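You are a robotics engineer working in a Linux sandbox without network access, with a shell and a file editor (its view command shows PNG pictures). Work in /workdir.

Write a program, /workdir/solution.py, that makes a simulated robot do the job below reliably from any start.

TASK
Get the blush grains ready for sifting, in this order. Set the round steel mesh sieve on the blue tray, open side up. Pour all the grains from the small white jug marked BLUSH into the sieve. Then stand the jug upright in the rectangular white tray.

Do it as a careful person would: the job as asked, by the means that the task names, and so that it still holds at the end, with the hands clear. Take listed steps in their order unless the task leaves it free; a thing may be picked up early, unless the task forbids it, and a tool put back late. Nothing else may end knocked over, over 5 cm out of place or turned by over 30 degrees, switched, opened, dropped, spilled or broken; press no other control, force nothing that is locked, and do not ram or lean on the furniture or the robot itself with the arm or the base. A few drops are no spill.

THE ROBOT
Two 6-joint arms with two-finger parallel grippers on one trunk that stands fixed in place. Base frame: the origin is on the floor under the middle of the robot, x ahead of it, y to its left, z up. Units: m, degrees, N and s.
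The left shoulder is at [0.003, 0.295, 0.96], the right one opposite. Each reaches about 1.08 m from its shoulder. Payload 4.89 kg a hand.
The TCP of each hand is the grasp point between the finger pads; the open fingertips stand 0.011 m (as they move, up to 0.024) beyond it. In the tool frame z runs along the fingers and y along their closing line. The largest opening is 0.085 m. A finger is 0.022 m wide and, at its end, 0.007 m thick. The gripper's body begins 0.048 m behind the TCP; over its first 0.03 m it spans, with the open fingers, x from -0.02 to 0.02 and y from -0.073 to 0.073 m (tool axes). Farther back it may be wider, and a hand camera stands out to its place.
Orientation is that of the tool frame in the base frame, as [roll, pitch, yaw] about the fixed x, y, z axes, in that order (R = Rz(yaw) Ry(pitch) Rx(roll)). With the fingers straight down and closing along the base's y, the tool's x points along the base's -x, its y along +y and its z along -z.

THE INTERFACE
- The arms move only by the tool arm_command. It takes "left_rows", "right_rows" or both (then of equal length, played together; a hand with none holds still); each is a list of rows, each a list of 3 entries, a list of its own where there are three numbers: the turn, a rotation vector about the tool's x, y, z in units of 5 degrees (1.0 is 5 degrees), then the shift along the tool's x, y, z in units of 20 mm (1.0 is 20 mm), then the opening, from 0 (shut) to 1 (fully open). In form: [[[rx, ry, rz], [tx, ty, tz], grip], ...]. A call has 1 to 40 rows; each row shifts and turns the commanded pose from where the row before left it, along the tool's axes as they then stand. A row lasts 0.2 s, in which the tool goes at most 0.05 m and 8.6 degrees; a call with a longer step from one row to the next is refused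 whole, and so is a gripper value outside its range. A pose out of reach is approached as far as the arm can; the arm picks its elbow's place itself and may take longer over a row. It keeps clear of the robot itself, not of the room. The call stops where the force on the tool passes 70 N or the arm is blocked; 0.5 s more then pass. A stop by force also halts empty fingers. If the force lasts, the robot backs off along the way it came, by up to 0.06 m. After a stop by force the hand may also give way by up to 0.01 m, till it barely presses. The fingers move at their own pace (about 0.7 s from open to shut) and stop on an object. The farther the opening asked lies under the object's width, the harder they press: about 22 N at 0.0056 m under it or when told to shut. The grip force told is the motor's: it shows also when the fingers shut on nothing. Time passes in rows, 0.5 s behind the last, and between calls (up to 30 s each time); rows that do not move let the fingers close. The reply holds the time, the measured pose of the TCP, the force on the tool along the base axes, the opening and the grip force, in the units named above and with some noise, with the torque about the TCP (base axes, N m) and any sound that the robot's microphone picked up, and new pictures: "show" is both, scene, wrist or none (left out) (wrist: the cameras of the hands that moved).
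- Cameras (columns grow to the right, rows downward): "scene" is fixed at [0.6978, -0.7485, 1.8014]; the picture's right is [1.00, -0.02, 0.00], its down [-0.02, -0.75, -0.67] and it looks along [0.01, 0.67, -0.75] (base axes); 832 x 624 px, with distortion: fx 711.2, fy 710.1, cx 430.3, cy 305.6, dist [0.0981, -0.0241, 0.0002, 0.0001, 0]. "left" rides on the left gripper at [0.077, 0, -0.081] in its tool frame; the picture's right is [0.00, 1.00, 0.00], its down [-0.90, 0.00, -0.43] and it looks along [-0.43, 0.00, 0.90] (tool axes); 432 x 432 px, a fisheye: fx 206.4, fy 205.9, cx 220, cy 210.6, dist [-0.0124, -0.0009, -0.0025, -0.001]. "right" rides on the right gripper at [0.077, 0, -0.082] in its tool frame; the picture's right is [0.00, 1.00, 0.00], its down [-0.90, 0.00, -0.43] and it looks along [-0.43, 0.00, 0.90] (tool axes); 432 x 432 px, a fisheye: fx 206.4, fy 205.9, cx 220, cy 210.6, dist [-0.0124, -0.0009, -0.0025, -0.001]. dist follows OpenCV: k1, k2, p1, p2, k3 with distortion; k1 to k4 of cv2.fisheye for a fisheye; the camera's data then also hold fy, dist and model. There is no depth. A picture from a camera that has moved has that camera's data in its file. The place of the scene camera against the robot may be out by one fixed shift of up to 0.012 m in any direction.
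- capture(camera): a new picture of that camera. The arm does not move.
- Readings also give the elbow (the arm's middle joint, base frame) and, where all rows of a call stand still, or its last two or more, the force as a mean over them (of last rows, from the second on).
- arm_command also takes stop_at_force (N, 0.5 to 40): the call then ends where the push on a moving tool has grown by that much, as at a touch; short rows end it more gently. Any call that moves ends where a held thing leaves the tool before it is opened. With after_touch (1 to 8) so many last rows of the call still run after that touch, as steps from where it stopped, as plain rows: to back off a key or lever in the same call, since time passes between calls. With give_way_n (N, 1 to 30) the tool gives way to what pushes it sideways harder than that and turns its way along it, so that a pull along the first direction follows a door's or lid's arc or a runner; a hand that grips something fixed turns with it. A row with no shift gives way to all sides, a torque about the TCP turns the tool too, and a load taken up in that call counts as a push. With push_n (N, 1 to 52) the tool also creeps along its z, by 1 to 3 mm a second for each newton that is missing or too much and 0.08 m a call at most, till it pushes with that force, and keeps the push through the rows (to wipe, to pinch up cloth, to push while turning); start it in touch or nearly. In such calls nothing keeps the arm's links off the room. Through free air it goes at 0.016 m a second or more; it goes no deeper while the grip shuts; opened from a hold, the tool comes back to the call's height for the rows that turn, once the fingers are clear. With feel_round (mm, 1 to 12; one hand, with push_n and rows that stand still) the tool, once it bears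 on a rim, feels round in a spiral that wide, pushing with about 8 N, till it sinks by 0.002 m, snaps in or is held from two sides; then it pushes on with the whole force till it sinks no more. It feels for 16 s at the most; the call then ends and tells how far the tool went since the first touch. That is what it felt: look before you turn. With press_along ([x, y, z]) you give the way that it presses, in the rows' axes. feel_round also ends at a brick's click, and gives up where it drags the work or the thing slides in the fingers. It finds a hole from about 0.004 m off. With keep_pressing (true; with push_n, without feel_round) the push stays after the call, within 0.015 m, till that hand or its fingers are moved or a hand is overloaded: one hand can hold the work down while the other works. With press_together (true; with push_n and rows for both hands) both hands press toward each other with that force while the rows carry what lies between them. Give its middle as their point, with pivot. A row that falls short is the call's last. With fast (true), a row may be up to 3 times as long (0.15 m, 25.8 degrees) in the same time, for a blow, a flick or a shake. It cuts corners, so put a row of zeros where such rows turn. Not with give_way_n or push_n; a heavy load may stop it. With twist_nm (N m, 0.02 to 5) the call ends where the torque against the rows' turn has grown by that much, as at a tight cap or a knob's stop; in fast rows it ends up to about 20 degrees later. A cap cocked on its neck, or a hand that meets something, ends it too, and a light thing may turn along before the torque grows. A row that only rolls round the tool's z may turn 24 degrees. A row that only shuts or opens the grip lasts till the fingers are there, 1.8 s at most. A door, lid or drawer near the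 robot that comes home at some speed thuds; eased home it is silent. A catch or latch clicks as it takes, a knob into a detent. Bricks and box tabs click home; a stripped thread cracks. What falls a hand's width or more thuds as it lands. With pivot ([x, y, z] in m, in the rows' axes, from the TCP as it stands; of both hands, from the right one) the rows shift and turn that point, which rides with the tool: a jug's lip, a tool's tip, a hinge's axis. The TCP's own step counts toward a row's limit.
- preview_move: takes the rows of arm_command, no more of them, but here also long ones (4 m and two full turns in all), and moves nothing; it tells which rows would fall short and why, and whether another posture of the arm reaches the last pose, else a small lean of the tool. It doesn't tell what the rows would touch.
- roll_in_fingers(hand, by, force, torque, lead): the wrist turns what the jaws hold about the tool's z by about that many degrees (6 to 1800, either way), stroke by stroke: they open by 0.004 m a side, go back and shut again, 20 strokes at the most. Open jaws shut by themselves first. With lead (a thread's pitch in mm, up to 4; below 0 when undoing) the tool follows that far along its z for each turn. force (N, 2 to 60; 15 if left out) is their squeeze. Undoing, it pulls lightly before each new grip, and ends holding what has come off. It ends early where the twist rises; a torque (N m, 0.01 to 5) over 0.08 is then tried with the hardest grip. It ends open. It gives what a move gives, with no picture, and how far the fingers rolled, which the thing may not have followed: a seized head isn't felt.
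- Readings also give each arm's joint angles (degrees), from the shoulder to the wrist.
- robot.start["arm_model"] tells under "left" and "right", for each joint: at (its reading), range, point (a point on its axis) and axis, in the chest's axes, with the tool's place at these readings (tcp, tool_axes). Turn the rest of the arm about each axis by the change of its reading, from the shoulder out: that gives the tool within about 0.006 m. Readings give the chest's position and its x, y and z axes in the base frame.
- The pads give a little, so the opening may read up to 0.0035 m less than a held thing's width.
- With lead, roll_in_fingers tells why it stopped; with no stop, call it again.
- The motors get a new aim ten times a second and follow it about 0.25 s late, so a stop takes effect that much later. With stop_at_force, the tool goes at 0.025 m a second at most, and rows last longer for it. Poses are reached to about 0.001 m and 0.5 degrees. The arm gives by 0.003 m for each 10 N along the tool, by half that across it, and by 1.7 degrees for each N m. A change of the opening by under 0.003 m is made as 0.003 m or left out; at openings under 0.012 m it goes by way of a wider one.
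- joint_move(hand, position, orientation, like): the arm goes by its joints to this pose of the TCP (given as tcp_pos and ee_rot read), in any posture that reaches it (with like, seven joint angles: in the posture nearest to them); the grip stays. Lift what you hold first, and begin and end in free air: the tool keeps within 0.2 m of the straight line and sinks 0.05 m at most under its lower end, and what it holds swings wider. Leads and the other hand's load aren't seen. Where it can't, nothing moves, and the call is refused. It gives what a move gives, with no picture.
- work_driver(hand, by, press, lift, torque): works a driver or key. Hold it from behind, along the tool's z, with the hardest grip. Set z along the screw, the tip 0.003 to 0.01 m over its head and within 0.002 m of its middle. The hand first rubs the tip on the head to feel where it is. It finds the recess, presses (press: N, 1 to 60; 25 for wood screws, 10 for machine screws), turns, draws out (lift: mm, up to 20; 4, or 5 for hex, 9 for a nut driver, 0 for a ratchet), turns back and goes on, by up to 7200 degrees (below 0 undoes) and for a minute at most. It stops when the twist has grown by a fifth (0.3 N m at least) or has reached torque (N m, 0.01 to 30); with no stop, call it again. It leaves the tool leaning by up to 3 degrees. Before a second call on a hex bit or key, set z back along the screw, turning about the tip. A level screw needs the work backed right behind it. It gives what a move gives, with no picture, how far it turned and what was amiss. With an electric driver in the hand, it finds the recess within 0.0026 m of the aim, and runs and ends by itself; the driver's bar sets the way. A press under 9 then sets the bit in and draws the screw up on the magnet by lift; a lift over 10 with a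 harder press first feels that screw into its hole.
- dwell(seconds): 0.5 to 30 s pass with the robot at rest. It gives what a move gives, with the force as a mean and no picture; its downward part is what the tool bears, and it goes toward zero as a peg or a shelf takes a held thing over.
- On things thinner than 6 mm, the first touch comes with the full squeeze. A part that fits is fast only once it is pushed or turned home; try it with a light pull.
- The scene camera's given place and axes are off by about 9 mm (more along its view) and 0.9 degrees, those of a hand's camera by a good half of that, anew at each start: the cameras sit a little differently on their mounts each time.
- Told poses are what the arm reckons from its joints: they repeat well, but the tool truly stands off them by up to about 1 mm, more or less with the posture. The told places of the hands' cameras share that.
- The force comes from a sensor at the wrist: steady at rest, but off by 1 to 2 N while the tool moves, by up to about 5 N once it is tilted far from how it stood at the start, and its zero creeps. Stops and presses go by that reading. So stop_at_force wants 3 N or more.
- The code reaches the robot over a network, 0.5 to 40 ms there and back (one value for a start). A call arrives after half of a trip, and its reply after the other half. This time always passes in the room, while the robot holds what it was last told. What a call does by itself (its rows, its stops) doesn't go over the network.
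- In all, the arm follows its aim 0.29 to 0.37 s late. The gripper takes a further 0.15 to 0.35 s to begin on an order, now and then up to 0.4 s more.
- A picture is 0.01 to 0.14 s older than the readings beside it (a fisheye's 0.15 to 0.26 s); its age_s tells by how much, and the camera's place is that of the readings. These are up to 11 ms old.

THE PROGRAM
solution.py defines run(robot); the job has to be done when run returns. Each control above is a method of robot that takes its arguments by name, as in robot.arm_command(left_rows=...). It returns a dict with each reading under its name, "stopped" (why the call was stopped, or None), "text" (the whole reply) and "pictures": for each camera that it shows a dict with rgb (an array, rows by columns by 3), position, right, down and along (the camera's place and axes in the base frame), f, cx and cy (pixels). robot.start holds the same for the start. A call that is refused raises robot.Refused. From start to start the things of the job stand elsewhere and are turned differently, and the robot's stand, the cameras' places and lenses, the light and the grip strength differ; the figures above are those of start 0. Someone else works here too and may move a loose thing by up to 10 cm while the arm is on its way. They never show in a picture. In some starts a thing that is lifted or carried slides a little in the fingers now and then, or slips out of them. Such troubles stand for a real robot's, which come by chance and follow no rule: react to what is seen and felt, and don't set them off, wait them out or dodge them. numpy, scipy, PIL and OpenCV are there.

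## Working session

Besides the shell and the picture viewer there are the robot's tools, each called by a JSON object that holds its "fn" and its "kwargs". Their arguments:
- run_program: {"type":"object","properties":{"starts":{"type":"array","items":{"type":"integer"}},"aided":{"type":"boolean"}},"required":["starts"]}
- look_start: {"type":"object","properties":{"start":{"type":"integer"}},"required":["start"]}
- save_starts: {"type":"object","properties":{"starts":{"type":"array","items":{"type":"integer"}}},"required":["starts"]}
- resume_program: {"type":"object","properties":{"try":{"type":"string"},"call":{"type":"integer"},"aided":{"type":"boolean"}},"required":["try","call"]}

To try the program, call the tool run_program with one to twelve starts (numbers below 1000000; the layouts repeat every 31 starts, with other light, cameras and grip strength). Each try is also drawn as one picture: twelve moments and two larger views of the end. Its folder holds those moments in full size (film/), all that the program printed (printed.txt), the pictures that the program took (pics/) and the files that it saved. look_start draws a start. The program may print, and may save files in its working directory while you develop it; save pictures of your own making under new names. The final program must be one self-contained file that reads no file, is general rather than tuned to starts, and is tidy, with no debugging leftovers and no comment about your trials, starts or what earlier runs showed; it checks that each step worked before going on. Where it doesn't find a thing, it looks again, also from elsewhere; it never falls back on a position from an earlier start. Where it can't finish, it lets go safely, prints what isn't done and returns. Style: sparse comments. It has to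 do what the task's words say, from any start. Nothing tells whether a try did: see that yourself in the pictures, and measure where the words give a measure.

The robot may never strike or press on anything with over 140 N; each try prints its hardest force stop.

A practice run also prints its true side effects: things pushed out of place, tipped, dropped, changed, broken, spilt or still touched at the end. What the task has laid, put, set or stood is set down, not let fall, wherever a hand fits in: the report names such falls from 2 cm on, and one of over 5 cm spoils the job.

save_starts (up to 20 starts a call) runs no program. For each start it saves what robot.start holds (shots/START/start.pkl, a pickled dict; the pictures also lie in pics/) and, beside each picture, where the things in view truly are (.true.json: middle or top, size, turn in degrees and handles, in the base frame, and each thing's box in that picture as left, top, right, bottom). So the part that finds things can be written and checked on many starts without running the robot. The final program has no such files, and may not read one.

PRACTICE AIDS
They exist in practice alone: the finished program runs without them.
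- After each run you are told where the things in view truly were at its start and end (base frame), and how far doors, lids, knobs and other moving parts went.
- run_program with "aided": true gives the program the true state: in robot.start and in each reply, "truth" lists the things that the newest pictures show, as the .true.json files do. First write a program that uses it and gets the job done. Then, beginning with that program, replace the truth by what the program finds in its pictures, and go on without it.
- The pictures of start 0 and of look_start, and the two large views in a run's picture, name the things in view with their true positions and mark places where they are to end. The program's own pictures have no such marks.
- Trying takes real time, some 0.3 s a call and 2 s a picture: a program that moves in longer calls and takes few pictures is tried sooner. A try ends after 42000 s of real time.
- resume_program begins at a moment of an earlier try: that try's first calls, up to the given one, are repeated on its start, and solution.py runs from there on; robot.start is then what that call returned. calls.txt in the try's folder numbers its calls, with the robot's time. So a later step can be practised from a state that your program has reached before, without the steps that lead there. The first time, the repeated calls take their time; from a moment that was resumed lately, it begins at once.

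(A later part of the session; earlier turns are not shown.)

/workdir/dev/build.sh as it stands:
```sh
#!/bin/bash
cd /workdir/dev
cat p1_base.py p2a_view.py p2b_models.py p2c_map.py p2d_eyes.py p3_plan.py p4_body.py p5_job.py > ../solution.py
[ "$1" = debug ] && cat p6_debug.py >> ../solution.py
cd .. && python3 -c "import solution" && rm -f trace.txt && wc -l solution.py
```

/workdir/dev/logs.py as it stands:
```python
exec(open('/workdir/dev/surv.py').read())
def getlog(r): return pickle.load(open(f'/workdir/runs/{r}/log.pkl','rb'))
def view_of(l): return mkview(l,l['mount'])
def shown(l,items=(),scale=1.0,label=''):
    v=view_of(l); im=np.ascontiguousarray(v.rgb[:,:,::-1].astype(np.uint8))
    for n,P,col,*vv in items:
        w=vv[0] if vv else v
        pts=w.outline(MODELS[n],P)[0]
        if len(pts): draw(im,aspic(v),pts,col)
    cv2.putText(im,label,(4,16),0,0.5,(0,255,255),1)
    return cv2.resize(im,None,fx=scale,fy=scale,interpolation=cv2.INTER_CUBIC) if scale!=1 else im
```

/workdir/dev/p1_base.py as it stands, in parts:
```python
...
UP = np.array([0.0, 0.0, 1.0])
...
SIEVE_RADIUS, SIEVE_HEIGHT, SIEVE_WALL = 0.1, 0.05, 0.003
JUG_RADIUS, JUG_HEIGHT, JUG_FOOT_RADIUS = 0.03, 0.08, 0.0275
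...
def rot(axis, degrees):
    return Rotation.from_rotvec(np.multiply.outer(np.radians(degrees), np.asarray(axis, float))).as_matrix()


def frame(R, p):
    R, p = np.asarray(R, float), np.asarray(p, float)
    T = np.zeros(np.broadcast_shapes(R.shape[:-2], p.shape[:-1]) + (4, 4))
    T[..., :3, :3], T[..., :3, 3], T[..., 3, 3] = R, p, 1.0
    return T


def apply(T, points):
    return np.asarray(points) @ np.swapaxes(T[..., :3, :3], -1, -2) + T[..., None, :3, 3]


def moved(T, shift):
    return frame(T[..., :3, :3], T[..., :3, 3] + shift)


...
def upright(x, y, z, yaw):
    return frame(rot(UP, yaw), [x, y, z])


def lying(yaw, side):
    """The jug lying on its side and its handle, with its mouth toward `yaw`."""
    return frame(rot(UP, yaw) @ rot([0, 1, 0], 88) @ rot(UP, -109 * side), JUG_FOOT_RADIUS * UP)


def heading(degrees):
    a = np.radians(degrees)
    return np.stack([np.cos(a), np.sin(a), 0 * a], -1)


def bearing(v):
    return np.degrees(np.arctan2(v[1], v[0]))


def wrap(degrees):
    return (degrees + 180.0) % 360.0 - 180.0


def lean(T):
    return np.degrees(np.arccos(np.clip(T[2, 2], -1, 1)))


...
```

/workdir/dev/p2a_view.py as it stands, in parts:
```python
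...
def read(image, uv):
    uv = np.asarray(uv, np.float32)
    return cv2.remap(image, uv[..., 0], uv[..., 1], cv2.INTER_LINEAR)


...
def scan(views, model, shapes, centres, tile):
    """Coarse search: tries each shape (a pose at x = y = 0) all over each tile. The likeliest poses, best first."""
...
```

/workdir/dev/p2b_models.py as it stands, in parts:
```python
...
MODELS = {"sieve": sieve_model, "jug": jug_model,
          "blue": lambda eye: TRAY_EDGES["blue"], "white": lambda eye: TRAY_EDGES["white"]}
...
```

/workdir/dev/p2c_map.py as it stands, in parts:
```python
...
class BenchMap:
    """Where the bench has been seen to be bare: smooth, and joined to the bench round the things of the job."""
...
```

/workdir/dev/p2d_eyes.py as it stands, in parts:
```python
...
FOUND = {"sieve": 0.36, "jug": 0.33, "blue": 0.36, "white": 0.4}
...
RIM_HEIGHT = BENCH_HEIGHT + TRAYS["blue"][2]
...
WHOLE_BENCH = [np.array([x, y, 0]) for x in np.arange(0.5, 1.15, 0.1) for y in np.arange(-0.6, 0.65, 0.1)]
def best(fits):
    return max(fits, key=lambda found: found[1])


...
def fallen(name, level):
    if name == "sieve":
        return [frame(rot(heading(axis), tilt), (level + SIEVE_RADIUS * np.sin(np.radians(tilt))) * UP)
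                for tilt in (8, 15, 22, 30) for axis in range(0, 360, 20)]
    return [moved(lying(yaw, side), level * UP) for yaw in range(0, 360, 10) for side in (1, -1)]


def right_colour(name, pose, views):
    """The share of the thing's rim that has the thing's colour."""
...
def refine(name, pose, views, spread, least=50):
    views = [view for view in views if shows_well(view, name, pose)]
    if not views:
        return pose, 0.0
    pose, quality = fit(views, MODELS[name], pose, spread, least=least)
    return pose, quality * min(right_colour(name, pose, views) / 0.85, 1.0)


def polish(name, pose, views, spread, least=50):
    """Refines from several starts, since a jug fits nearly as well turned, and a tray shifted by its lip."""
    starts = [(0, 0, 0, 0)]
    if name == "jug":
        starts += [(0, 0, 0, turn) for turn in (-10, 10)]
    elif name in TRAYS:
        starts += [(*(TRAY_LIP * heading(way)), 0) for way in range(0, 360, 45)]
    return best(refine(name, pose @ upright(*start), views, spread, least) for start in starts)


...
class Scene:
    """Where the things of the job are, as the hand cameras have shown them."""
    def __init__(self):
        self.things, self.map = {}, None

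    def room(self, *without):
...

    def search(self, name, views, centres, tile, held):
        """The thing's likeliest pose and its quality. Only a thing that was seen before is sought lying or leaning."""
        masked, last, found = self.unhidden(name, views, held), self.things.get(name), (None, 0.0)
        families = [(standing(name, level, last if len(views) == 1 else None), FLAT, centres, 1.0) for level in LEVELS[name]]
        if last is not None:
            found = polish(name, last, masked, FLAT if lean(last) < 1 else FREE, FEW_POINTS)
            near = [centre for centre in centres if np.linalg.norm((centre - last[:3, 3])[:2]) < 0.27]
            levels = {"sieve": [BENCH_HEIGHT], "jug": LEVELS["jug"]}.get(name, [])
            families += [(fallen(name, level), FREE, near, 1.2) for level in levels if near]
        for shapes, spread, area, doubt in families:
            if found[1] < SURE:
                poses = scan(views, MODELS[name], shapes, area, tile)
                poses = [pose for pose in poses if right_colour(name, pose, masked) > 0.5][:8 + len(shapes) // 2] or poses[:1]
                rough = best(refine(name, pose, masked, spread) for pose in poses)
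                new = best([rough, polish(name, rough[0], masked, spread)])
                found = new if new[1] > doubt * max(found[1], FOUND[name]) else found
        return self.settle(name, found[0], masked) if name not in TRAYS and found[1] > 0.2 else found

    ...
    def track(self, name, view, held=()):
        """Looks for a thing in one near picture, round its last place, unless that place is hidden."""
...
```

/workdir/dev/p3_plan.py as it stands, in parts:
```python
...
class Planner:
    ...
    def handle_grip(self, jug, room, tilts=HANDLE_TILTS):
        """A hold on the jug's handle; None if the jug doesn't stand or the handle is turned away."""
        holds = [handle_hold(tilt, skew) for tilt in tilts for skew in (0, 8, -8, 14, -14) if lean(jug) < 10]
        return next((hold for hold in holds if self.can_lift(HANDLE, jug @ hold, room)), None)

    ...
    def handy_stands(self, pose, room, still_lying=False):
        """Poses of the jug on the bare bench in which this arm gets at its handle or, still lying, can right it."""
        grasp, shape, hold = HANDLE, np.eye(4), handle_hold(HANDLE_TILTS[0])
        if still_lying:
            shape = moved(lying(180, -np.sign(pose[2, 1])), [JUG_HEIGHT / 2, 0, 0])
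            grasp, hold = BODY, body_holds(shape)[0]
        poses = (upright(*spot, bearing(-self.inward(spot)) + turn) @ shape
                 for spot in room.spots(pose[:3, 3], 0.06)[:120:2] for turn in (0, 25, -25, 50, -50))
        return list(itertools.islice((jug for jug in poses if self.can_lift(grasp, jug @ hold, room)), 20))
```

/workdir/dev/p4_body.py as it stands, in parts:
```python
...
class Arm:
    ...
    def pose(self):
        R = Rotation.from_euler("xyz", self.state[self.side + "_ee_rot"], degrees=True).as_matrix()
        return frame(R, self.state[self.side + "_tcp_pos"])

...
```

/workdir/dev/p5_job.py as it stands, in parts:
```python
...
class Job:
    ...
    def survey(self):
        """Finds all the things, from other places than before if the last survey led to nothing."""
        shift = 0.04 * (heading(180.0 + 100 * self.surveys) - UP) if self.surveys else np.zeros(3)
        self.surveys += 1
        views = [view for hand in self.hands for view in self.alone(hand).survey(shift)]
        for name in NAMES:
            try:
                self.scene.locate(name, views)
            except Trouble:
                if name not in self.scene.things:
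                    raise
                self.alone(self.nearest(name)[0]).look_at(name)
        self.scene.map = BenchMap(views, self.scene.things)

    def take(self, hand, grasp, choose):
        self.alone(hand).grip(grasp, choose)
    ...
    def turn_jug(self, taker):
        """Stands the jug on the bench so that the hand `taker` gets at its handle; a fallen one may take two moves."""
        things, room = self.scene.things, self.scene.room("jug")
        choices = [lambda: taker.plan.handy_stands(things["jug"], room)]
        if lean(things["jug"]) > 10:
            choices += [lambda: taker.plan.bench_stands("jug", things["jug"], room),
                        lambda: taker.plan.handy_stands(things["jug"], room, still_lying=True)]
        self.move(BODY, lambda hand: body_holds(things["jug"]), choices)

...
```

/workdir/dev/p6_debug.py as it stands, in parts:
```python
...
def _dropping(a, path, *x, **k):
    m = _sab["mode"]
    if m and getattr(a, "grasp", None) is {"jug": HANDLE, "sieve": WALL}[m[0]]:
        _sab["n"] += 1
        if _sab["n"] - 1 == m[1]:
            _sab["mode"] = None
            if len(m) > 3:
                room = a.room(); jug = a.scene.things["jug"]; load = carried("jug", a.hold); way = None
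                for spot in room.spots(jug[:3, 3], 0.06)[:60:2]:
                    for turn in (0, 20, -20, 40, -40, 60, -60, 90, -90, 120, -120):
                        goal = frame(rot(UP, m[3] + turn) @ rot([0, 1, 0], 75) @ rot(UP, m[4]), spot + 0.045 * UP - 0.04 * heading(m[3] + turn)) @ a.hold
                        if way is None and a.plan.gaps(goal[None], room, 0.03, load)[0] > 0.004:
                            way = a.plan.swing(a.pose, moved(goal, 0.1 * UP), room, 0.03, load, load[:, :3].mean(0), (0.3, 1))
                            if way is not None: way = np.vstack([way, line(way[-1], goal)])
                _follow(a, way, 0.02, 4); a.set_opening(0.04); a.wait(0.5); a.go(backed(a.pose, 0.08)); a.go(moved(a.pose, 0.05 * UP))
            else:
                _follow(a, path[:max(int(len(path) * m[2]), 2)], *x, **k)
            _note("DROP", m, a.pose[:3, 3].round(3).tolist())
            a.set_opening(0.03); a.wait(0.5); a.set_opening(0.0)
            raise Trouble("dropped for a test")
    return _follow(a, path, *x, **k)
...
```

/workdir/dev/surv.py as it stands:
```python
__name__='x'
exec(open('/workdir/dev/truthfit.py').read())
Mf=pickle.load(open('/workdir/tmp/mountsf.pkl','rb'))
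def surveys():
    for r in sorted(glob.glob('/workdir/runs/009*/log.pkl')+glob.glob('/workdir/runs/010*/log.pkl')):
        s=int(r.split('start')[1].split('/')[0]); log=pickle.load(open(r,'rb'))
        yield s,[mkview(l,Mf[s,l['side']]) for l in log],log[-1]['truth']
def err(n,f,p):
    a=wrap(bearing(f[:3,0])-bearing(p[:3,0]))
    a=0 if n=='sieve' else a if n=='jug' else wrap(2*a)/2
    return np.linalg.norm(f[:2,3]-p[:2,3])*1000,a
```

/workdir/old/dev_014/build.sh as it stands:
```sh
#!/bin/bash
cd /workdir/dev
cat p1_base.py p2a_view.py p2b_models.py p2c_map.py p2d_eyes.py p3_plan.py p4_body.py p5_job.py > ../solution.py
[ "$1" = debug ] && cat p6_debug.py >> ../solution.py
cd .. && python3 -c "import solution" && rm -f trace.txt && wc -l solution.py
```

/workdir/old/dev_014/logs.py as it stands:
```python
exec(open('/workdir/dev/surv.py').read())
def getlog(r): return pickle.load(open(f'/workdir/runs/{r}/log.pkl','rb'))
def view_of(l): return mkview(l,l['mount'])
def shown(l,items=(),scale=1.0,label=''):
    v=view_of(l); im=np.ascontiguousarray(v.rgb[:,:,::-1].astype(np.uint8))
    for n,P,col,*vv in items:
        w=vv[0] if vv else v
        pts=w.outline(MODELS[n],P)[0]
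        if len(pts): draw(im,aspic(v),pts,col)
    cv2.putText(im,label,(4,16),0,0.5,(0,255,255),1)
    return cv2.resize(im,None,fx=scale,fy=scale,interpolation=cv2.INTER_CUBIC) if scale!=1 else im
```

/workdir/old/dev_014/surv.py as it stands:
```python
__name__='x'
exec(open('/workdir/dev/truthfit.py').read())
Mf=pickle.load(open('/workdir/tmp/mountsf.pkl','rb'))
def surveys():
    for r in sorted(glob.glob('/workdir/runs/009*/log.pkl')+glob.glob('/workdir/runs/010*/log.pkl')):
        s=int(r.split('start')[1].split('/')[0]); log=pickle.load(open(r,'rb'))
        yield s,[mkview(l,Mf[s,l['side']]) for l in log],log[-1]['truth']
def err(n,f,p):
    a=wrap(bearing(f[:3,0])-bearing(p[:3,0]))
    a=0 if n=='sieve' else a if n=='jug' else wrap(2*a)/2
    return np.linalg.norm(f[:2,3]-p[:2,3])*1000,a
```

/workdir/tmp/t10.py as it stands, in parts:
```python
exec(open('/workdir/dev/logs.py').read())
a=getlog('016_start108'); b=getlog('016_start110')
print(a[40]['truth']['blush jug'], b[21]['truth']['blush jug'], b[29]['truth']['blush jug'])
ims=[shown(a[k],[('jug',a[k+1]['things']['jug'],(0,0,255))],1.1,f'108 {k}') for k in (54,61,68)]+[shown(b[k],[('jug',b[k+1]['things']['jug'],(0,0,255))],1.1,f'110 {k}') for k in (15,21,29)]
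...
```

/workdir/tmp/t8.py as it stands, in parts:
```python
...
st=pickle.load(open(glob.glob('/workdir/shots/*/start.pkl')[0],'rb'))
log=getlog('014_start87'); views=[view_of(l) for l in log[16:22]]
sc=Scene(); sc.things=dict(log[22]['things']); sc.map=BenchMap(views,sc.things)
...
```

View /workdir/tmp/a.png

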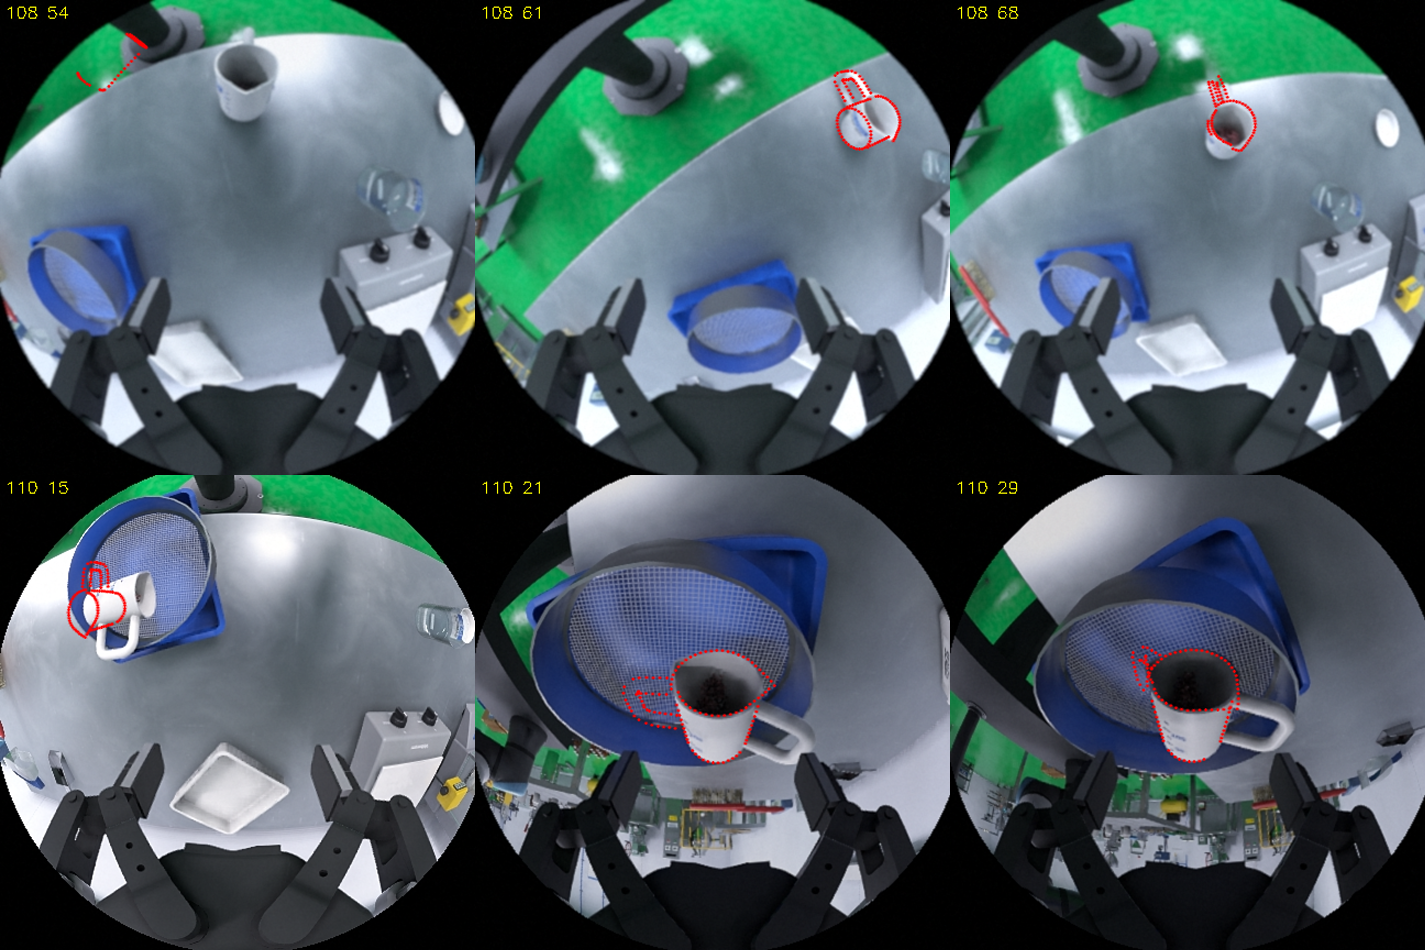

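```bash
cd /workdir; python3 - <<'E'
p='/workdir/dev/p2d_eyes.py'; s=open(p).read()
s=s.replace('''    return [moved(lying(yaw, side), level * UP) for yaw in range(0, 360, 10) for side in (1, -1)]
''','''    heel = np.array([-JUG_FOOT_RADIUS, 0, 0])
    on_handle = frame(rot([0, 1, 0], -23), heel) @ frame(np.eye(3), -heel)
    return [upright(0, 0, level, yaw) @ shape for yaw in range(0, 360, 12) for shape in (lying(1), lying(-1), on_handle)]
''')
s=s.replace('''        starts += [(0, 0, 0, turn) for turn in (-10, 10)]
''','''        starts += [(0, 0, 0, turn) for turn in ((-10, 10) if lean(pose) < 45 else range(20, 360, 20))]
''')
s=s.replace("self.things, self.map = {}, None\n","self.things, self.map, self.front = {}, None, 0.0\n")
s=s.replace('''    def search(self''','''    def supported(self, name, pose):
        """Whether the thing would be over the bench; a raised jug has to be in the sieve."""
        middle = apply(pose, 0.04 * UP)[0]
        if name == "jug" and pose[2, 3] > RIM_HEIGHT:
            return np.linalg.norm((middle - self.things["sieve"][:3, 3])[:2]) < SIEVE_RADIUS
        return middle[0] > self.front - 0.01

    def search(self''')
s=s.replace('''                poses = scan(views, MODELS[name], shapes, area, tile)
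                poses = [pose for pose in poses if right_colour(name, pose, masked) > 0.5][:8 + len(shapes) // 2] or poses[:1]
                rough = best(refine(name, pose, masked, spread) for pose in poses)
                new = best([rough, polish(name, rough[0], masked, spread)])
                found = new if new[1] > doubt * max(found[1], FOUND[name]) else found
''','''                poses = (pose for pose in scan(views, MODELS[name], shapes, area, tile)
                         if self.supported(name, pose) and right_colour(name, pose, masked) > 0.5)
                fits = [refine(name, pose, masked, spread) for pose in itertools.islice(poses, 8 + len(shapes) // 2)]
                fits += [polish(name, best(fits)[0], masked, spread)] if fits else []
                found = best([found] + [new for new in fits if new[1] > doubt * max(found[1], FOUND[name])])
''')
open(p,'w').write(s)
p='/workdir/dev/p1_base.py'; s=open(p).read()
s=s.replace('''def lying(yaw, side):
    """The jug lying on its side and its handle, with its mouth toward `yaw`."""
    return frame(rot(UP, yaw) @ rot([0, 1, 0], 88) @ rot(UP, -109 * side), JUG_FOOT_RADIUS * UP)
''','''def lying(side):
    """The jug lying on one side and its handle, with its mouth toward x."""
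    return frame(rot([0, 1, 0], 88) @ rot(UP, -109 * side), [-JUG_HEIGHT / 2, 0, JUG_FOOT_RADIUS])
''')
open(p,'w').write(s)
p='/workdir/dev/p3_plan.py'; s=open(p).read()
s=s.replace("shape = moved(lying(180, -np.sign(pose[2, 1])), [JUG_HEIGHT / 2, 0, 0])","shape = upright(0, 0, 0, 180) @ lying(1 if pose[2, 1] < 0 else -1)")
s=s.replace("if lean(jug) < 10]","if lean(jug) < 30]").replace("None if the jug doesn't stand or the handle is turned away.","None if the jug lies or the handle is turned away.")
open(p,'w').write(s)
p='/workdir/dev/p5_job.py'; s=open(p).read()
s=s.replace('''        self.scene.map = BenchMap(views, self.scene.things)
''','''        self.scene.map = BenchMap(views, self.scene.things)
        self.scene.front = self.scene.map.front
''').replace('if lean(things["jug"]) > 10:','if lean(things["jug"]) > 45:')
open(p,'w').write(s)
E
dev/build.sh debug; cat > tmp/t11.py <<'E'
exec(open('/workdir/dev/logs.py').read())
def rep(tag,P,q,l):
    t=l['truth']['blush jug']; print(tag,round(q,2),((apply(P,[-.0195,0,.04])[0]-t['centre'])*1000).round(),round(wrap(bearing(P[:3,0])-t['yaw'])),round(lean(P)),t['tilt'],round(time.time()-t0,1))
for r,ks in (('016_start108',(18,32,39,46,53,60,67)),('016_start110',(20,28,36)),('015_start93',(19,)),('015_start99',(24,)),('014_start87',(21,))):
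    log=getlog(r)
    for k in ks:
        sc=Scene(); sc.things=dict(log[min(k,32) if '108' in r else k]['things']); sc.front=0.52; t0=time.time()
        P,q=sc.search('jug',[view_of(l) for l in log[k-5:k+1]],WHOLE_BENCH,0.1,()); rep(f'{r} {k}',P,q,log[k])
log=getlog('016_start108')
for k in (33,40,47,54,61,68):
    sc=Scene(); sc.things=dict(log[32]['things']); sc.front=0.52; t0=time.time()
    old=sc.search; sc.search=lambda *a:(lambda r:(rep(f'near {k}',*r,log[k]),r)[1])(old(*a))
    try: sc.track('jug',view_of(log[k]))
    except Trouble: pass
E
python3 tmp/t11.py
```

```text
1457 solution.py
016_start108 18 0.46 [-1.  2.  4.] -2 91 88 20.3
016_start108 32 0.49 [0. 1. 2.] 0 23 23 27.4
016_start108 39 0.46 [1. 1. 3.] 0 23 23 21.3
016_start108 46 0.46 [-1. -0. -3.] -1 24 23 22.5
016_start108 53 0.44 [-2.  1.  2.] 1 20 23 18.7
016_start108 60 0.53 [ 0. -0.  1.] 1 23 23 13.9
016_start108 67 0.52 [-1. -1. -1.] 1 24 23 14.4
016_start110 20 0.55 [-1.  1. -0.] -1 87 88 25.4
016_start110 28 0.58 [-1.  2.  2.] 0 87 88 23.8
016_start110 36 0.56 [-1.  2.  2.] -1 87 88 1.9
015_start93 19 0.46 [-2. -1.  3.] 1 86 88 17.0
015_start99 24 0.45 [-1.  1.  2.] 0 87 88 27.0
014_start87 21 0.56 [ 1. -1.  2.] 0 89 88 29.9
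near 33 0.43 [ 1. -1. -0.] -1 23 23 6.3
near 40 0.42 [ 1. -1.  3.] 0 23 23 5.2
near 47 0.43 [ 0. -2. -3.] 3 24 23 6.7
near 54 0.41 [ 1. -1.  3.] -1 23 23 11.1
near 61 0.69 [ 0. -4.  5.] -1 22 23 2.0
near 68 0.51 [-0. -2.  8.] -2 23 23 2.5
```

```bash
cd /workdir; python3 - <<'E'
p='/workdir/dev/p6_debug.py'; s=open(p).read()
s=s.replace("goal = frame(rot(UP, m[3] + turn) @ rot([0, 1, 0], 75) @ rot(UP, m[4]), spot + 0.045 * UP - 0.04 * heading(m[3] + turn)) @ a.hold",
"goal = (frame(rot(UP, m[3] + turn) @ rot([0, 1, 0], 75) @ rot(UP, m[4]), spot + 0.045 * UP - 0.04 * heading(m[3] + turn)) if m[4] else frame(rot(UP, m[3] + turn) @ rot([0, 1, 0], -26), spot + 0.022 * UP)) @ a.hold")
open(p,'w').write(s)
E
echo '[["jug",1,0,0,0],["jug",1,0,90,0],["jug",1,0,-90,0],["jug",1,0,180,0],null,["jug",5,0.75],["jug",3,0.5],["jug",5,0.9]]' > tmp/drops.json; dev/build.sh debug
```

```text
1457 solution.py
```

{"fn": "run_program", "kwargs": {"starts": [108,110,112,113,114,115,117,119], "aided": true}}

```text
start 108: the program ran to its end; ended at 167 s after 59 calls; force stops 0; side effects: none; picture: runs/017_start108/film.png
truly, at the start (base frame, m): test sieve middle [0.664, -0.326, 0.905], turned 75.0 degrees; catch tray middle [0.78, -0.035, 0.905], turned -100.0 degrees; blush jug middle [0.67, 0.284, 0.92], turned 17.0 degrees; tray middle [1.042, 0.083, 0.9], turned -171.0 degrees
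truly, at the end (base frame, m): test sieve middle [0.781, -0.033, 0.955], turned 83.0 degrees; catch tray middle [0.78, -0.035, 0.905], turned -100.0 degrees; blush jug middle [1.043, 0.085, 0.924], turned -24.0 degrees; tray middle [1.042, 0.083, 0.9], turned -171.0 degrees; weighing dish middle [0.62, 0.66, 0.89], turned -180.0 degrees; bench brush middle [0.75, -0.5, 0.919], turned -175.0 degrees
truly, parts that move: stirrer plate stir dial turns from 0 (shut) to 180 (open) degrees: 0 at the start, 0 to 0 on the way, 0 at the end; stirrer plate heat dial turns from 270 (shut) to 0 (open) degrees: 270 at the start, 270 to 270 on the way, 270 at the end; lab balance side door slides from 0 (shut) to 108 (open) mm: 0 at the start, 0 to 0 on the way, 0 at the end
Done.

start 110: the program ran to its end; ended at 407 s after 145 calls; force stops 0; side effects: none; picture: runs/017_start110/film.png
truly, at the start (base frame, m): test sieve middle [0.699, -0.237, 0.905], turned 89.0 degrees; catch tray middle [0.601, -0.009, 0.905], turned 12.0 degrees; blush jug middle [0.584, 0.342, 0.92], turned 45.0 degrees; tray middle [1.017, 0.09, 0.9], turned -38.0 degrees
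truly, at the end (base frame, m): test sieve middle [0.596, -0.012, 0.955], turned 91.0 degrees; catch tray middle [0.601, -0.009, 0.905], turned 12.0 degrees; blush jug middle [1.012, 0.092, 0.924], turned -24.0 degrees; tray middle [1.017, 0.09, 0.9], turned -38.0 degrees; beaker middle [0.64, 0.472, 0.925], turned -172.0 degrees; weighing dish middle [0.62, 0.61, 0.89], turned 180.0 degrees; bench brush middle [0.749, -0.55, 0.919], turned -175.0 degrees
truly, parts that move: stirrer plate stir dial turns from 0 (shut) to 180 (open) degrees: 0 at the start, 0 to 0 on the way, 0 at the end; stirrer plate heat dial turns from 270 (shut) to 0 (open) degrees: 270 at the start, 270 to 270 on the way, 270 at the end; lab balance side door slides from 0 (shut) to 108 (open) mm: 0 at the start, 0 to 0 on the way, 0 at the end; lab balance tare button slides from 0 (shut) to 2 (open) mm: -0 at the start, -0 to -0 on the way, -0 at the end
Trouble: dropped for a test
Trouble: the fingers met something on their way to the jug
Done.

start 112: the program ran to its end; ended at 212 s after 86 calls; force stops 0; side effects: blush jug is still touched; picture: runs/017_start112/film.png
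truly, at the start (base frame, m): test sieve middle [0.592, -0.123, 0.905], turned 83.0 degrees; catch tray middle [0.836, -0.052, 0.905], turned 5.0 degrees; blush jug middle [0.679, 0.278, 0.92], turned -121.0 degrees; tray middle [0.954, 0.295, 0.9], turned -81.0 degrees
truly, at the end (base frame, m): test sieve middle [0.837, -0.052, 0.955], turned 73.0 degrees; catch tray middle [0.836, -0.052, 0.905], turned 5.0 degrees; blush jug middle [0.679, 0.278, 1.046], turned -121.0 degrees; tray middle [0.954, 0.295, 0.9], turned -81.0 degrees; stirrer plate stir dial middle [0.823, 0.505, 0.93], turned to 0.0 degrees (shut 0.0, open 180.0); beaker middle [0.559, 0.52, 0.925], turned -171.0 degrees; stirrer plate heat dial middle [0.823, 0.595, 0.93], turned to 270.0 degrees (shut 270.0, open 0.0); stirrer plate middle [0.965, 0.55, 0.93], turned -90.0 degrees; bench brush middle [0.75, -0.45, 0.919], turned -175.0 degrees; weighing dish middle [0.62, 0.71, 0.89], turned -180.0 degrees
truly, parts that move: stirrer plate stir dial turns from 0 (shut) to 180 (open) degrees: 0 at the start, 0 to 0 on the way, 0 at the end; stirrer plate heat dial turns from 270 (shut) to 0 (open) degrees: 270 at the start, 270 to 270 on the way, 270 at the end
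Trouble: the right arm stopped in row 7 (right hand): the held thing left the tool; the commanded pose is now the measured one
Trouble: the right arm stopped in row 7 (right hand): the held thing left the tool; the commanded pose is now the measured one
CRASH in vstack
    return _nx.concatenate(arrs, 0, dtype=dtype, casting=casting)
           ~~~~~~~~~~~~~~~^^^^^^^^^^^^^^^^^^^^^^^^^^^^^^^^^^^^^^^
ValueError: all the input arrays must have same number of dimensions, but the array at index 0 has 3 dimension(s) and the array at index 1 has 2 dimension(s)

start 113: the program ran to its end; ended at 107 s after 40 calls; force stops 0; side effects: blush jug is still touched; picture: runs/017_start113/film.png
truly, at the start (base frame, m): test sieve middle [0.801, -0.274, 0.905], turned -75.0 degrees; catch tray middle [0.736, -0.025, 0.905], turned 92.0 degrees; blush jug middle [0.623, 0.241, 0.92], turned 51.0 degrees; tray middle [0.944, 0.219, 0.9], turned 14.0 degrees; bench brush middle [0.749, -0.5, 0.919], turned -175.0 degrees
truly, at the end (base frame, m): test sieve middle [0.737, -0.025, 0.955], turned -70.0 degrees; catch tray middle [0.736, -0.025, 0.905], turned 92.0 degrees; blush jug middle [0.623, 0.242, 1.044], turned 52.0 degrees; tray middle [0.944, 0.219, 0.9], turned 14.0 degrees; beaker middle [0.737, 0.47, 0.925], turned -172.0 degrees; stirrer plate stir dial middle [0.824, 0.455, 0.93], turned to 0.0 degrees (shut 0.0, open 180.0); bench brush middle [0.749, -0.5, 0.919], turned -175.0 degrees; stirrer plate heat dial middle [0.824, 0.545, 0.93], turned to 270.0 degrees (shut 270.0, open 0.0)
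truly, parts that move: stirrer plate stir dial turns from 0 (shut) to 180 (open) degrees: 0 at the start, 0 to 0 on the way, 0 at the end; stirrer plate heat dial turns from 270 (shut) to 0 (open) degrees: 270 at the start, 270 to 270 on the way, 270 at the end; lab balance side door slides from 0 (shut) to 108 (open) mm: 0 at the start, 0 to 0 on the way, 0 at the end
CRASH in vstack
    return _nx.concatenate(arrs, 0, dtype=dtype, casting=casting)
           ~~~~~~~~~~~~~~~^^^^^^^^^^^^^^^^^^^^^^^^^^^^^^^^^^^^^^^
ValueError: all the input arrays must have same number of dimensions, but the array at index 0 has 3 dimension(s) and the array at index 1 has 2 dimension(s)

start 114: the program ran to its end; ended at 105 s after 39 calls; force stops 0; side effects: blush jug is still touched; picture: runs/017_start114/film.png
truly, at the start (base frame, m): test sieve middle [0.694, -0.274, 0.905], turned 166.0 degrees; catch tray middle [0.816, 0.068, 0.905], turned 86.0 degrees; blush jug middle [0.582, 0.188, 0.92], turned 48.0 degrees; tray middle [1.042, 0.279, 0.9], turned -175.0 degrees; bench brush middle [0.749, -0.45, 0.919], turned -175.0 degrees
truly, at the end (base frame, m): test sieve middle [0.816, 0.067, 0.955], turned 169.0 degrees; catch tray middle [0.816, 0.068, 0.905], turned 86.0 degrees; blush jug middle [0.582, 0.189, 1.045], turned 48.0 degrees; tray middle [1.042, 0.279, 0.9], turned -175.0 degrees; beaker middle [0.64, 0.451, 0.925], turned -172.0 degrees; bench brush middle [0.749, -0.45, 0.919], turned -175.0 degrees
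truly, parts that move: stirrer plate stir dial turns from 0 (shut) to 180 (open) degrees: 0 at the start, 0 to 0 on the way, 0 at the end; stirrer plate heat dial turns from 270 (shut) to 0 (open) degrees: 270 at the start, 270 to 270 on the way, 270 at the end
CRASH in vstack
    return _nx.concatenate(arrs, 0, dtype=dtype, casting=casting)
           ~~~~~~~~~~~~~~~^^^^^^^^^^^^^^^^^^^^^^^^^^^^^^^^^^^^^^^
ValueError: all the input arrays must have same number of dimensions, but the array at index 0 has 3 dimension(s) and the array at index 1 has 2 dimension(s)

start 115: the program ran to its end; ended at 103 s after 39 calls; force stops 0; side effects: blush jug is still touched; picture: runs/017_start115/film.png
truly, at the start (base frame, m): test sieve middle [0.681, -0.24, 0.905], turned 80.0 degrees; catch tray middle [0.698, 0.034, 0.905], turned 19.0 degrees; blush jug middle [0.625, 0.328, 0.92], turned 169.0 degrees; tray middle [0.995, 0.22, 0.9], turned 15.0 degrees; bench brush middle [0.749, -0.45, 0.919], turned -175.0 degrees; beaker middle [0.541, 0.52, 0.925], turned -172.0 degrees
truly, at the end (base frame, m): test sieve middle [0.7, 0.035, 0.955], turned 84.0 degrees; catch tray middle [0.698, 0.034, 0.905], turned 19.0 degrees; blush jug middle [0.624, 0.327, 1.044], turned 169.0 degrees; tray middle [0.995, 0.22, 0.9], turned 15.0 degrees; beaker middle [0.541, 0.52, 0.925], turned -172.0 degrees; stirrer plate stir dial middle [0.824, 0.505, 0.93], turned to 0.0 degrees (shut 0.0, open 180.0); stirrer plate heat dial middle [0.824, 0.595, 0.93], turned to 270.0 degrees (shut 270.0, open 0.0); stirrer plate middle [0.965, 0.55, 0.93], turned -90.0 degrees; bench brush middle [0.749, -0.45, 0.919], turned -175.0 degrees; weighing dish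 middle [0.62, 0.71, 0.89], turned 180.0 degrees
truly, parts that move: stirrer plate stir dial turns from 0 (shut) to 180 (open) degrees: 0 at the start, 0 to 0 on the way, 0 at the end; stirrer plate heat dial turns from 270 (shut) to 0 (open) degrees: 270 at the start, 270 to 270 on the way, 270 at the end
CRASH in vstack
    return _nx.concatenate(arrs, 0, dtype=dtype, casting=casting)
           ~~~~~~~~~~~~~~~^^^^^^^^^^^^^^^^^^^^^^^^^^^^^^^^^^^^^^^
ValueError: all the input arrays must have same number of dimensions, but the array at index 0 has 3 dimension(s) and the array at index 1 has 2 dimension(s)

start 117: the program ran to its end; ended at 582 s after 193 calls; force stops 0; side effects: none; picture: runs/017_start117/film.png
truly, at the start (base frame, m): test sieve middle [0.6, -0.308, 0.905], turned -175.0 degrees; catch tray middle [0.619, -0.013, 0.905], turned 31.0 degrees; blush jug middle [0.591, 0.264, 0.92], turned 75.0 degrees; tray middle [0.994, 0.148, 0.9], turned -177.0 degrees
truly, at the end (base frame, m): test sieve middle [0.618, -0.011, 0.955], turned 177.0 degrees; catch tray middle [0.619, -0.013, 0.905], turned 31.0 degrees; blush jug middle [0.992, 0.148, 0.924], turned -21.0 degrees; tray middle [0.994, 0.148, 0.9], turned -177.0 degrees; beaker middle [0.64, 0.418, 0.925], turned -172.0 degrees; bench brush middle [0.749, -0.5, 0.919], turned -175.0 degrees
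truly, parts that move: stirrer plate stir dial turns from 0 (shut) to 180 (open) degrees: 0 at the start, 0 to 0 on the way, 0 at the end; stirrer plate heat dial turns from 270 (shut) to 0 (open) degrees: 270 at the start, 270 to 270 on the way, 270 at the end; lab balance side door slides from 0 (shut) to 108 (open) mm: 0 at the start, 0 to 0 on the way, 0 at the end; lab balance tare button slides from 0 (shut) to 2 (open) mm: -0 at the start, -0 to -0 on the way, -0 at the end
Trouble: the left arm stopped in row 8 (left hand): the held thing left the tool; the commanded pose is now the measured one
Trouble: dropped for a test
Trouble: the fingers met something on their way to the jug
Trouble: the fingers met something on their way to the jug
Done.

start 119: the program ran to its end; ended at 593 s after 161 calls; force stops 0; side effects: blush jug tipped; blush jug was dropped, not set down; picture: runs/017_start119/film.png
truly, at the start (base frame, m): test sieve middle [0.639, -0.265, 0.905], turned 53.0 degrees; catch tray middle [0.745, 0.037, 0.905], turned -85.0 degrees; blush jug middle [0.72, 0.245, 0.92], turned -38.0 degrees; tray middle [1.0, 0.135, 0.9], turned -127.0 degrees; bench brush middle [0.749, -0.45, 0.919], turned -175.0 degrees
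truly, at the end (base frame, m): test sieve middle [0.745, 0.036, 0.955], turned 60.0 degrees; catch tray middle [0.745, 0.037, 0.905], turned -85.0 degrees; blush jug middle [0.916, 0.044, 0.928], turned 60.0 degrees; tray middle [1.0, 0.134, 0.9], turned -126.0 degrees; beaker middle [0.688, 0.52, 0.925], turned -172.0 degrees; bench brush middle [0.749, -0.45, 0.919], turned -175.0 degrees; weighing dish middle [0.62, 0.71, 0.89], turned 180.0 degrees
truly, parts that move: stirrer plate stir dial turns from 0 (shut) to 180 (open) degrees: 0 at the start, 0 to 0 on the way, 0 at the end; stirrer plate heat dial turns from 270 (shut) to 0 (open) degrees: 270 at the start, 270 to 270 on the way, 270 at the end
Trouble: dropped for a test
Trouble: the jug isn't seen
Trouble: the jug isn't seen
Trouble: the jug isn't seen
Trouble: the jug isn't seen
Trouble: the jug isn't seen
Trouble: the jug isn't seen
Not done: no grains were seen in the sieve; the jug doesn't stand in the white tray
```

```bash
cd /workdir; grep -A14 Traceback runs/017_start113/trace.txt | grep "in _\|in follow\|in pour" ; awk '/DROP/{f=1} f' runs/017_start117/trace.txt | grep "jug\|TROUBLE\|lowered\|DROP" | cut -c1-150 | head -24; cat > tmp/t10.py <<'E'
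exec(open('/workdir/dev/logs.py').read())
a=getlog('017_start119'); b=getlog('017_start117')
print(a[-1]['truth']['blush jug'],len(a))
ks=[k for k,l in enumerate(b) if l['truth']['blush jug']['tilt']>45 and l['grasp'] is None and l['state'][l['side']+'_tcp_pos'][2]<1.08]
print(ks)
ims=[shown(a[k],[],1.1,f'119 {k}') for k in (18,21,22)]+[shown(b[k],[('jug',b[k+1]['things']['jug'],(0,0,255))],1.1,f'117 {k}') for k in (ks+ks)[:3]]
cv2.imwrite('/workdir/tmp/a.png',np.vstack([np.hstack(ims[:3]),np.hstack(ims[3:])]))
E
python3 tmp/t10.py
```

```text
[246] DROP ['jug', 5, 0.75] [0.665, -0.0, 1.106]
[250] TROUBLE dropped for a test
[284]   #33 search jug x6 q 0.51 at [0.683, -0.03, 0.963] lean 88 | err [0.0, -0.0, 2.0] yaw 1 truelean 88
[284] take right jug0.04 open 0.0853
[310]   #34 search jug x1 q 0.64 at [0.682, -0.029, 0.961] lean 88 | err [-0.0, 0.0, -0.0] yaw 1 truelean 88
[314] TROUBLE the fingers met something on their way to the jug
[355]   #40 search jug x6 q 0.46 at [0.666, -0.002, 0.961] lean 88 | err [0.0, 0.0, 0.0] yaw 0 truelean 88
[355] take right jug0.04 open 0.0853
[381]   #41 search jug x1 q 0.60 at [0.663, -0.003, 0.962] lean 88 | err [-3.0, -0.0, 0.0] yaw 0 truelean 88
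[385] TROUBLE the fingers met something on their way to the jug
[425]   #47 search jug x6 q 0.48 at [0.666, 0.009, 0.963] lean 86 | err [-17.0, 15.0, -9.0] yaw -156 truelean 88 BAD
[444] take right jug0.04 open 0.0853
[452]   #48 search jug x1 q 0.60 at [0.665, 0.01, 0.962] lean 88 | err [-1.0, 1.0, 1.0] yaw 1 truelean 88
[453]   #49 search jug x1 q 0.62 at [0.666, 0.011, 0.961] lean 88 | err [0.0, 2.0, 0.0] yaw 1 truelean 88
[460]   #50 in hand jug q 0.32 moved [0.015, 12.107] at [0.664, 0.008, 0.947] lean 75 | err [-3.0, -1.0, -5.0] yaw -4 truelean 88
[462]   #51 in hand jug q 0.56 moved [0.001, 1.348] at [0.666, 0.009, 1.001] lean 89 | err [-0.0, 1.0, 0.0] yaw 0 truelean 89
[473]   #52 in hand jug q 0.51 moved [0.002, 1.801] at [0.791, 0.136, 1.006] lean 2 | err [2.0, -0.0, -1.0] yaw -0 truelean 1
[481]   lowered True [1.0, 0.0, -1.0] F [-0.6, 0.6, 0.7]
[485]   #53 search jug x1 q 0.57 at [0.792, 0.132, 0.88] lean 0 | err [2.0, -2.0, 0.0] yaw -2 truelean 0
[493] take left jug0.125 open 0.0848
[499]   #54 search jug x1 q 0.77 at [0.791, 0.134, 0.88] lean 0 | err [0.0, -0.0, 0.0] yaw -0 truelean 0
[505]   #55 in hand jug q 0.81 moved [0.001, 0.656] at [0.791, 0.134, 0.88] lean 0 | err [0.0, -0.0, -0.0] yaw 0 truelean 0
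[508]   #56 in hand jug q 0.65 moved [0.0, 0.897] at [0.791, 0.134, 1.005] lean 0 | err [1.0, -0.0, -0.0] yaw -1 truelean 0
[527]   #57 in hand jug q 0.73 moved [0.007, 4.769] at [0.564, -0.102, 1.034] lean 65 | err [0.0, 0.0, 1.0] yaw 0 truelean 65
{'name': 'blush jug', 'centre': [0.916, 0.044, 0.928], 'size': [0.115, 0.06, 0.08], 'yaw': 60.0, 'tilt': 87, 'foot_top_z': [0.862, 0.994], 'handles': [[0.906, 0.019, 0.886]]} 59
[19, 34, 37, 40, 41, 44, 47, 48, 49]
```

View /workdir/tmp/a.png

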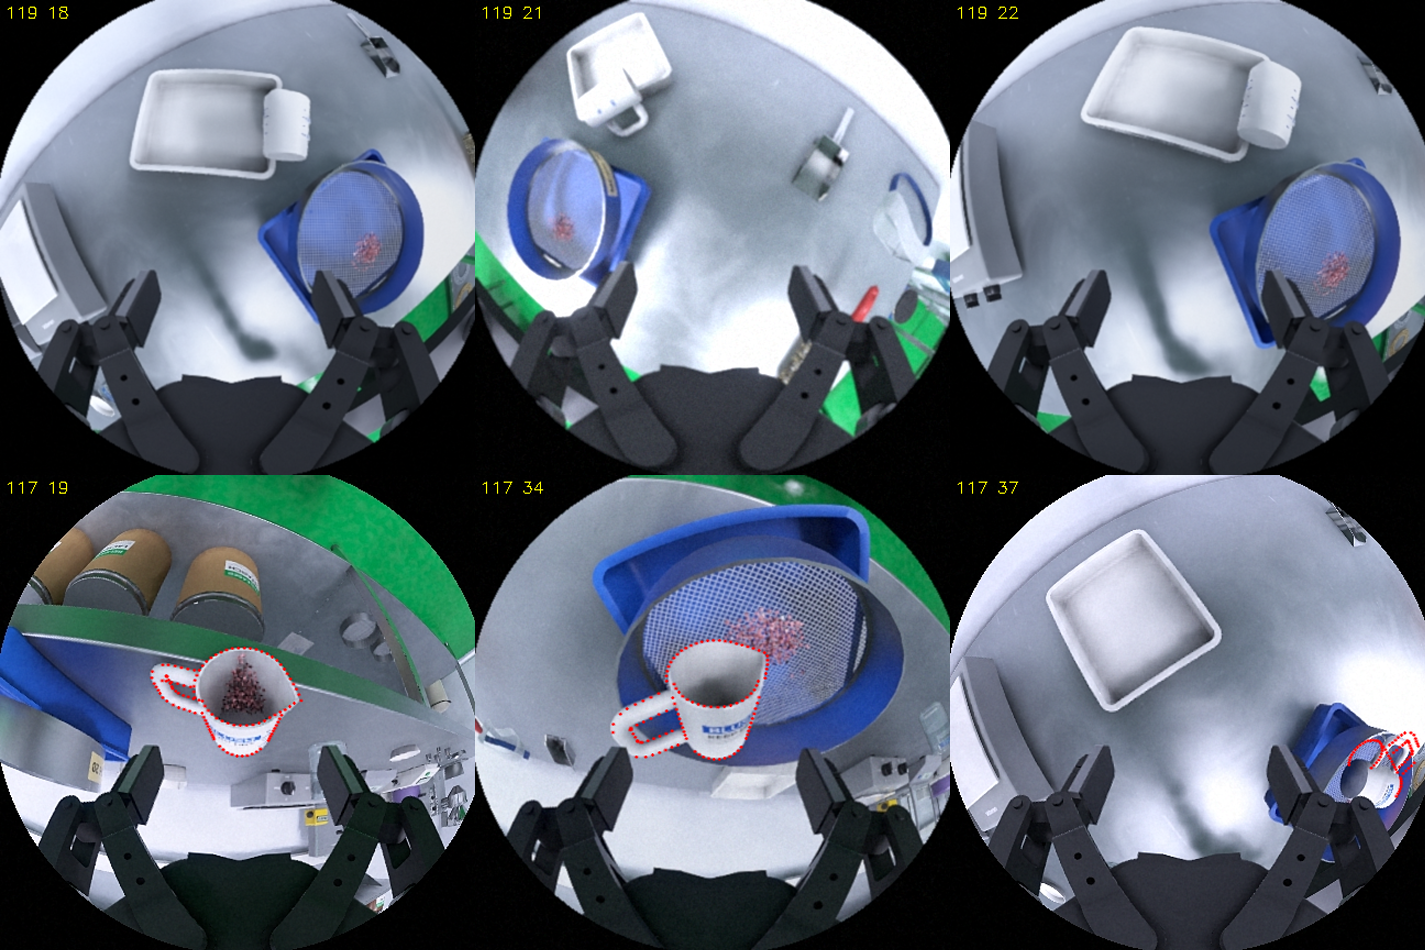

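```bash
cd /workdir; ls; ls dev tmp | head -100; cat dev/build.sh; wc -l dev/p*.py
```

```text
dev
old
pics
runs
shots
solution.py
start0
tmp
dev:
ba.py
build.sh
core0.py
digest.py
dims.py
explore1.py
explore2.py
explore3.py
explore4.py
fingers.py
fingers2.py
kin.py
logs.py
p1_base.py
p2a_view.py
p2b_models.py
p2c_map.py
p2d_eyes.py
p3_plan.py
p4_body.py
p5_job.py
p6_debug.py
surv.py
test_lying.py
test_plan.py
truthfit.py
util.py
vis.py

tmp:
a.png
drops.json
m0.png
m1.png
m2.png
m3.png
maps.pkl
mk_scenes.py
mounts.pkl
mounts2.pkl
mounts3.pkl
mountsf.pkl
o1.txt
o2.txt
s87.pkl
scenes.pkl
seg0.npy
seg1.npy
seg2.npy
seg3.npy
t1.py
t10.py
t11.py
t2.py
t3.py
t4.py
t5.py
t6.py
t7.py
t8.py
t9.py
#!/bin/bash
cd /workdir/dev
cat p1_base.py p2a_view.py p2b_models.py p2c_map.py p2d_eyes.py p3_plan.py p4_body.py p5_job.py > ../solution.py
[ "$1" = debug ] && cat p6_debug.py >> ../solution.py
cd .. && python3 -c "import solution" && rm -f trace.txt && wc -l solution.py
  177 dev/p1_base.py
  180 dev/p2a_view.py
  127 dev/p2b_models.py
   52 dev/p2c_map.py
  167 dev/p2d_eyes.py
  294 dev/p3_plan.py
  244 dev/p4_body.py
  137 dev/p5_job.py
   79 dev/p6_debug.py
 1457 total
```

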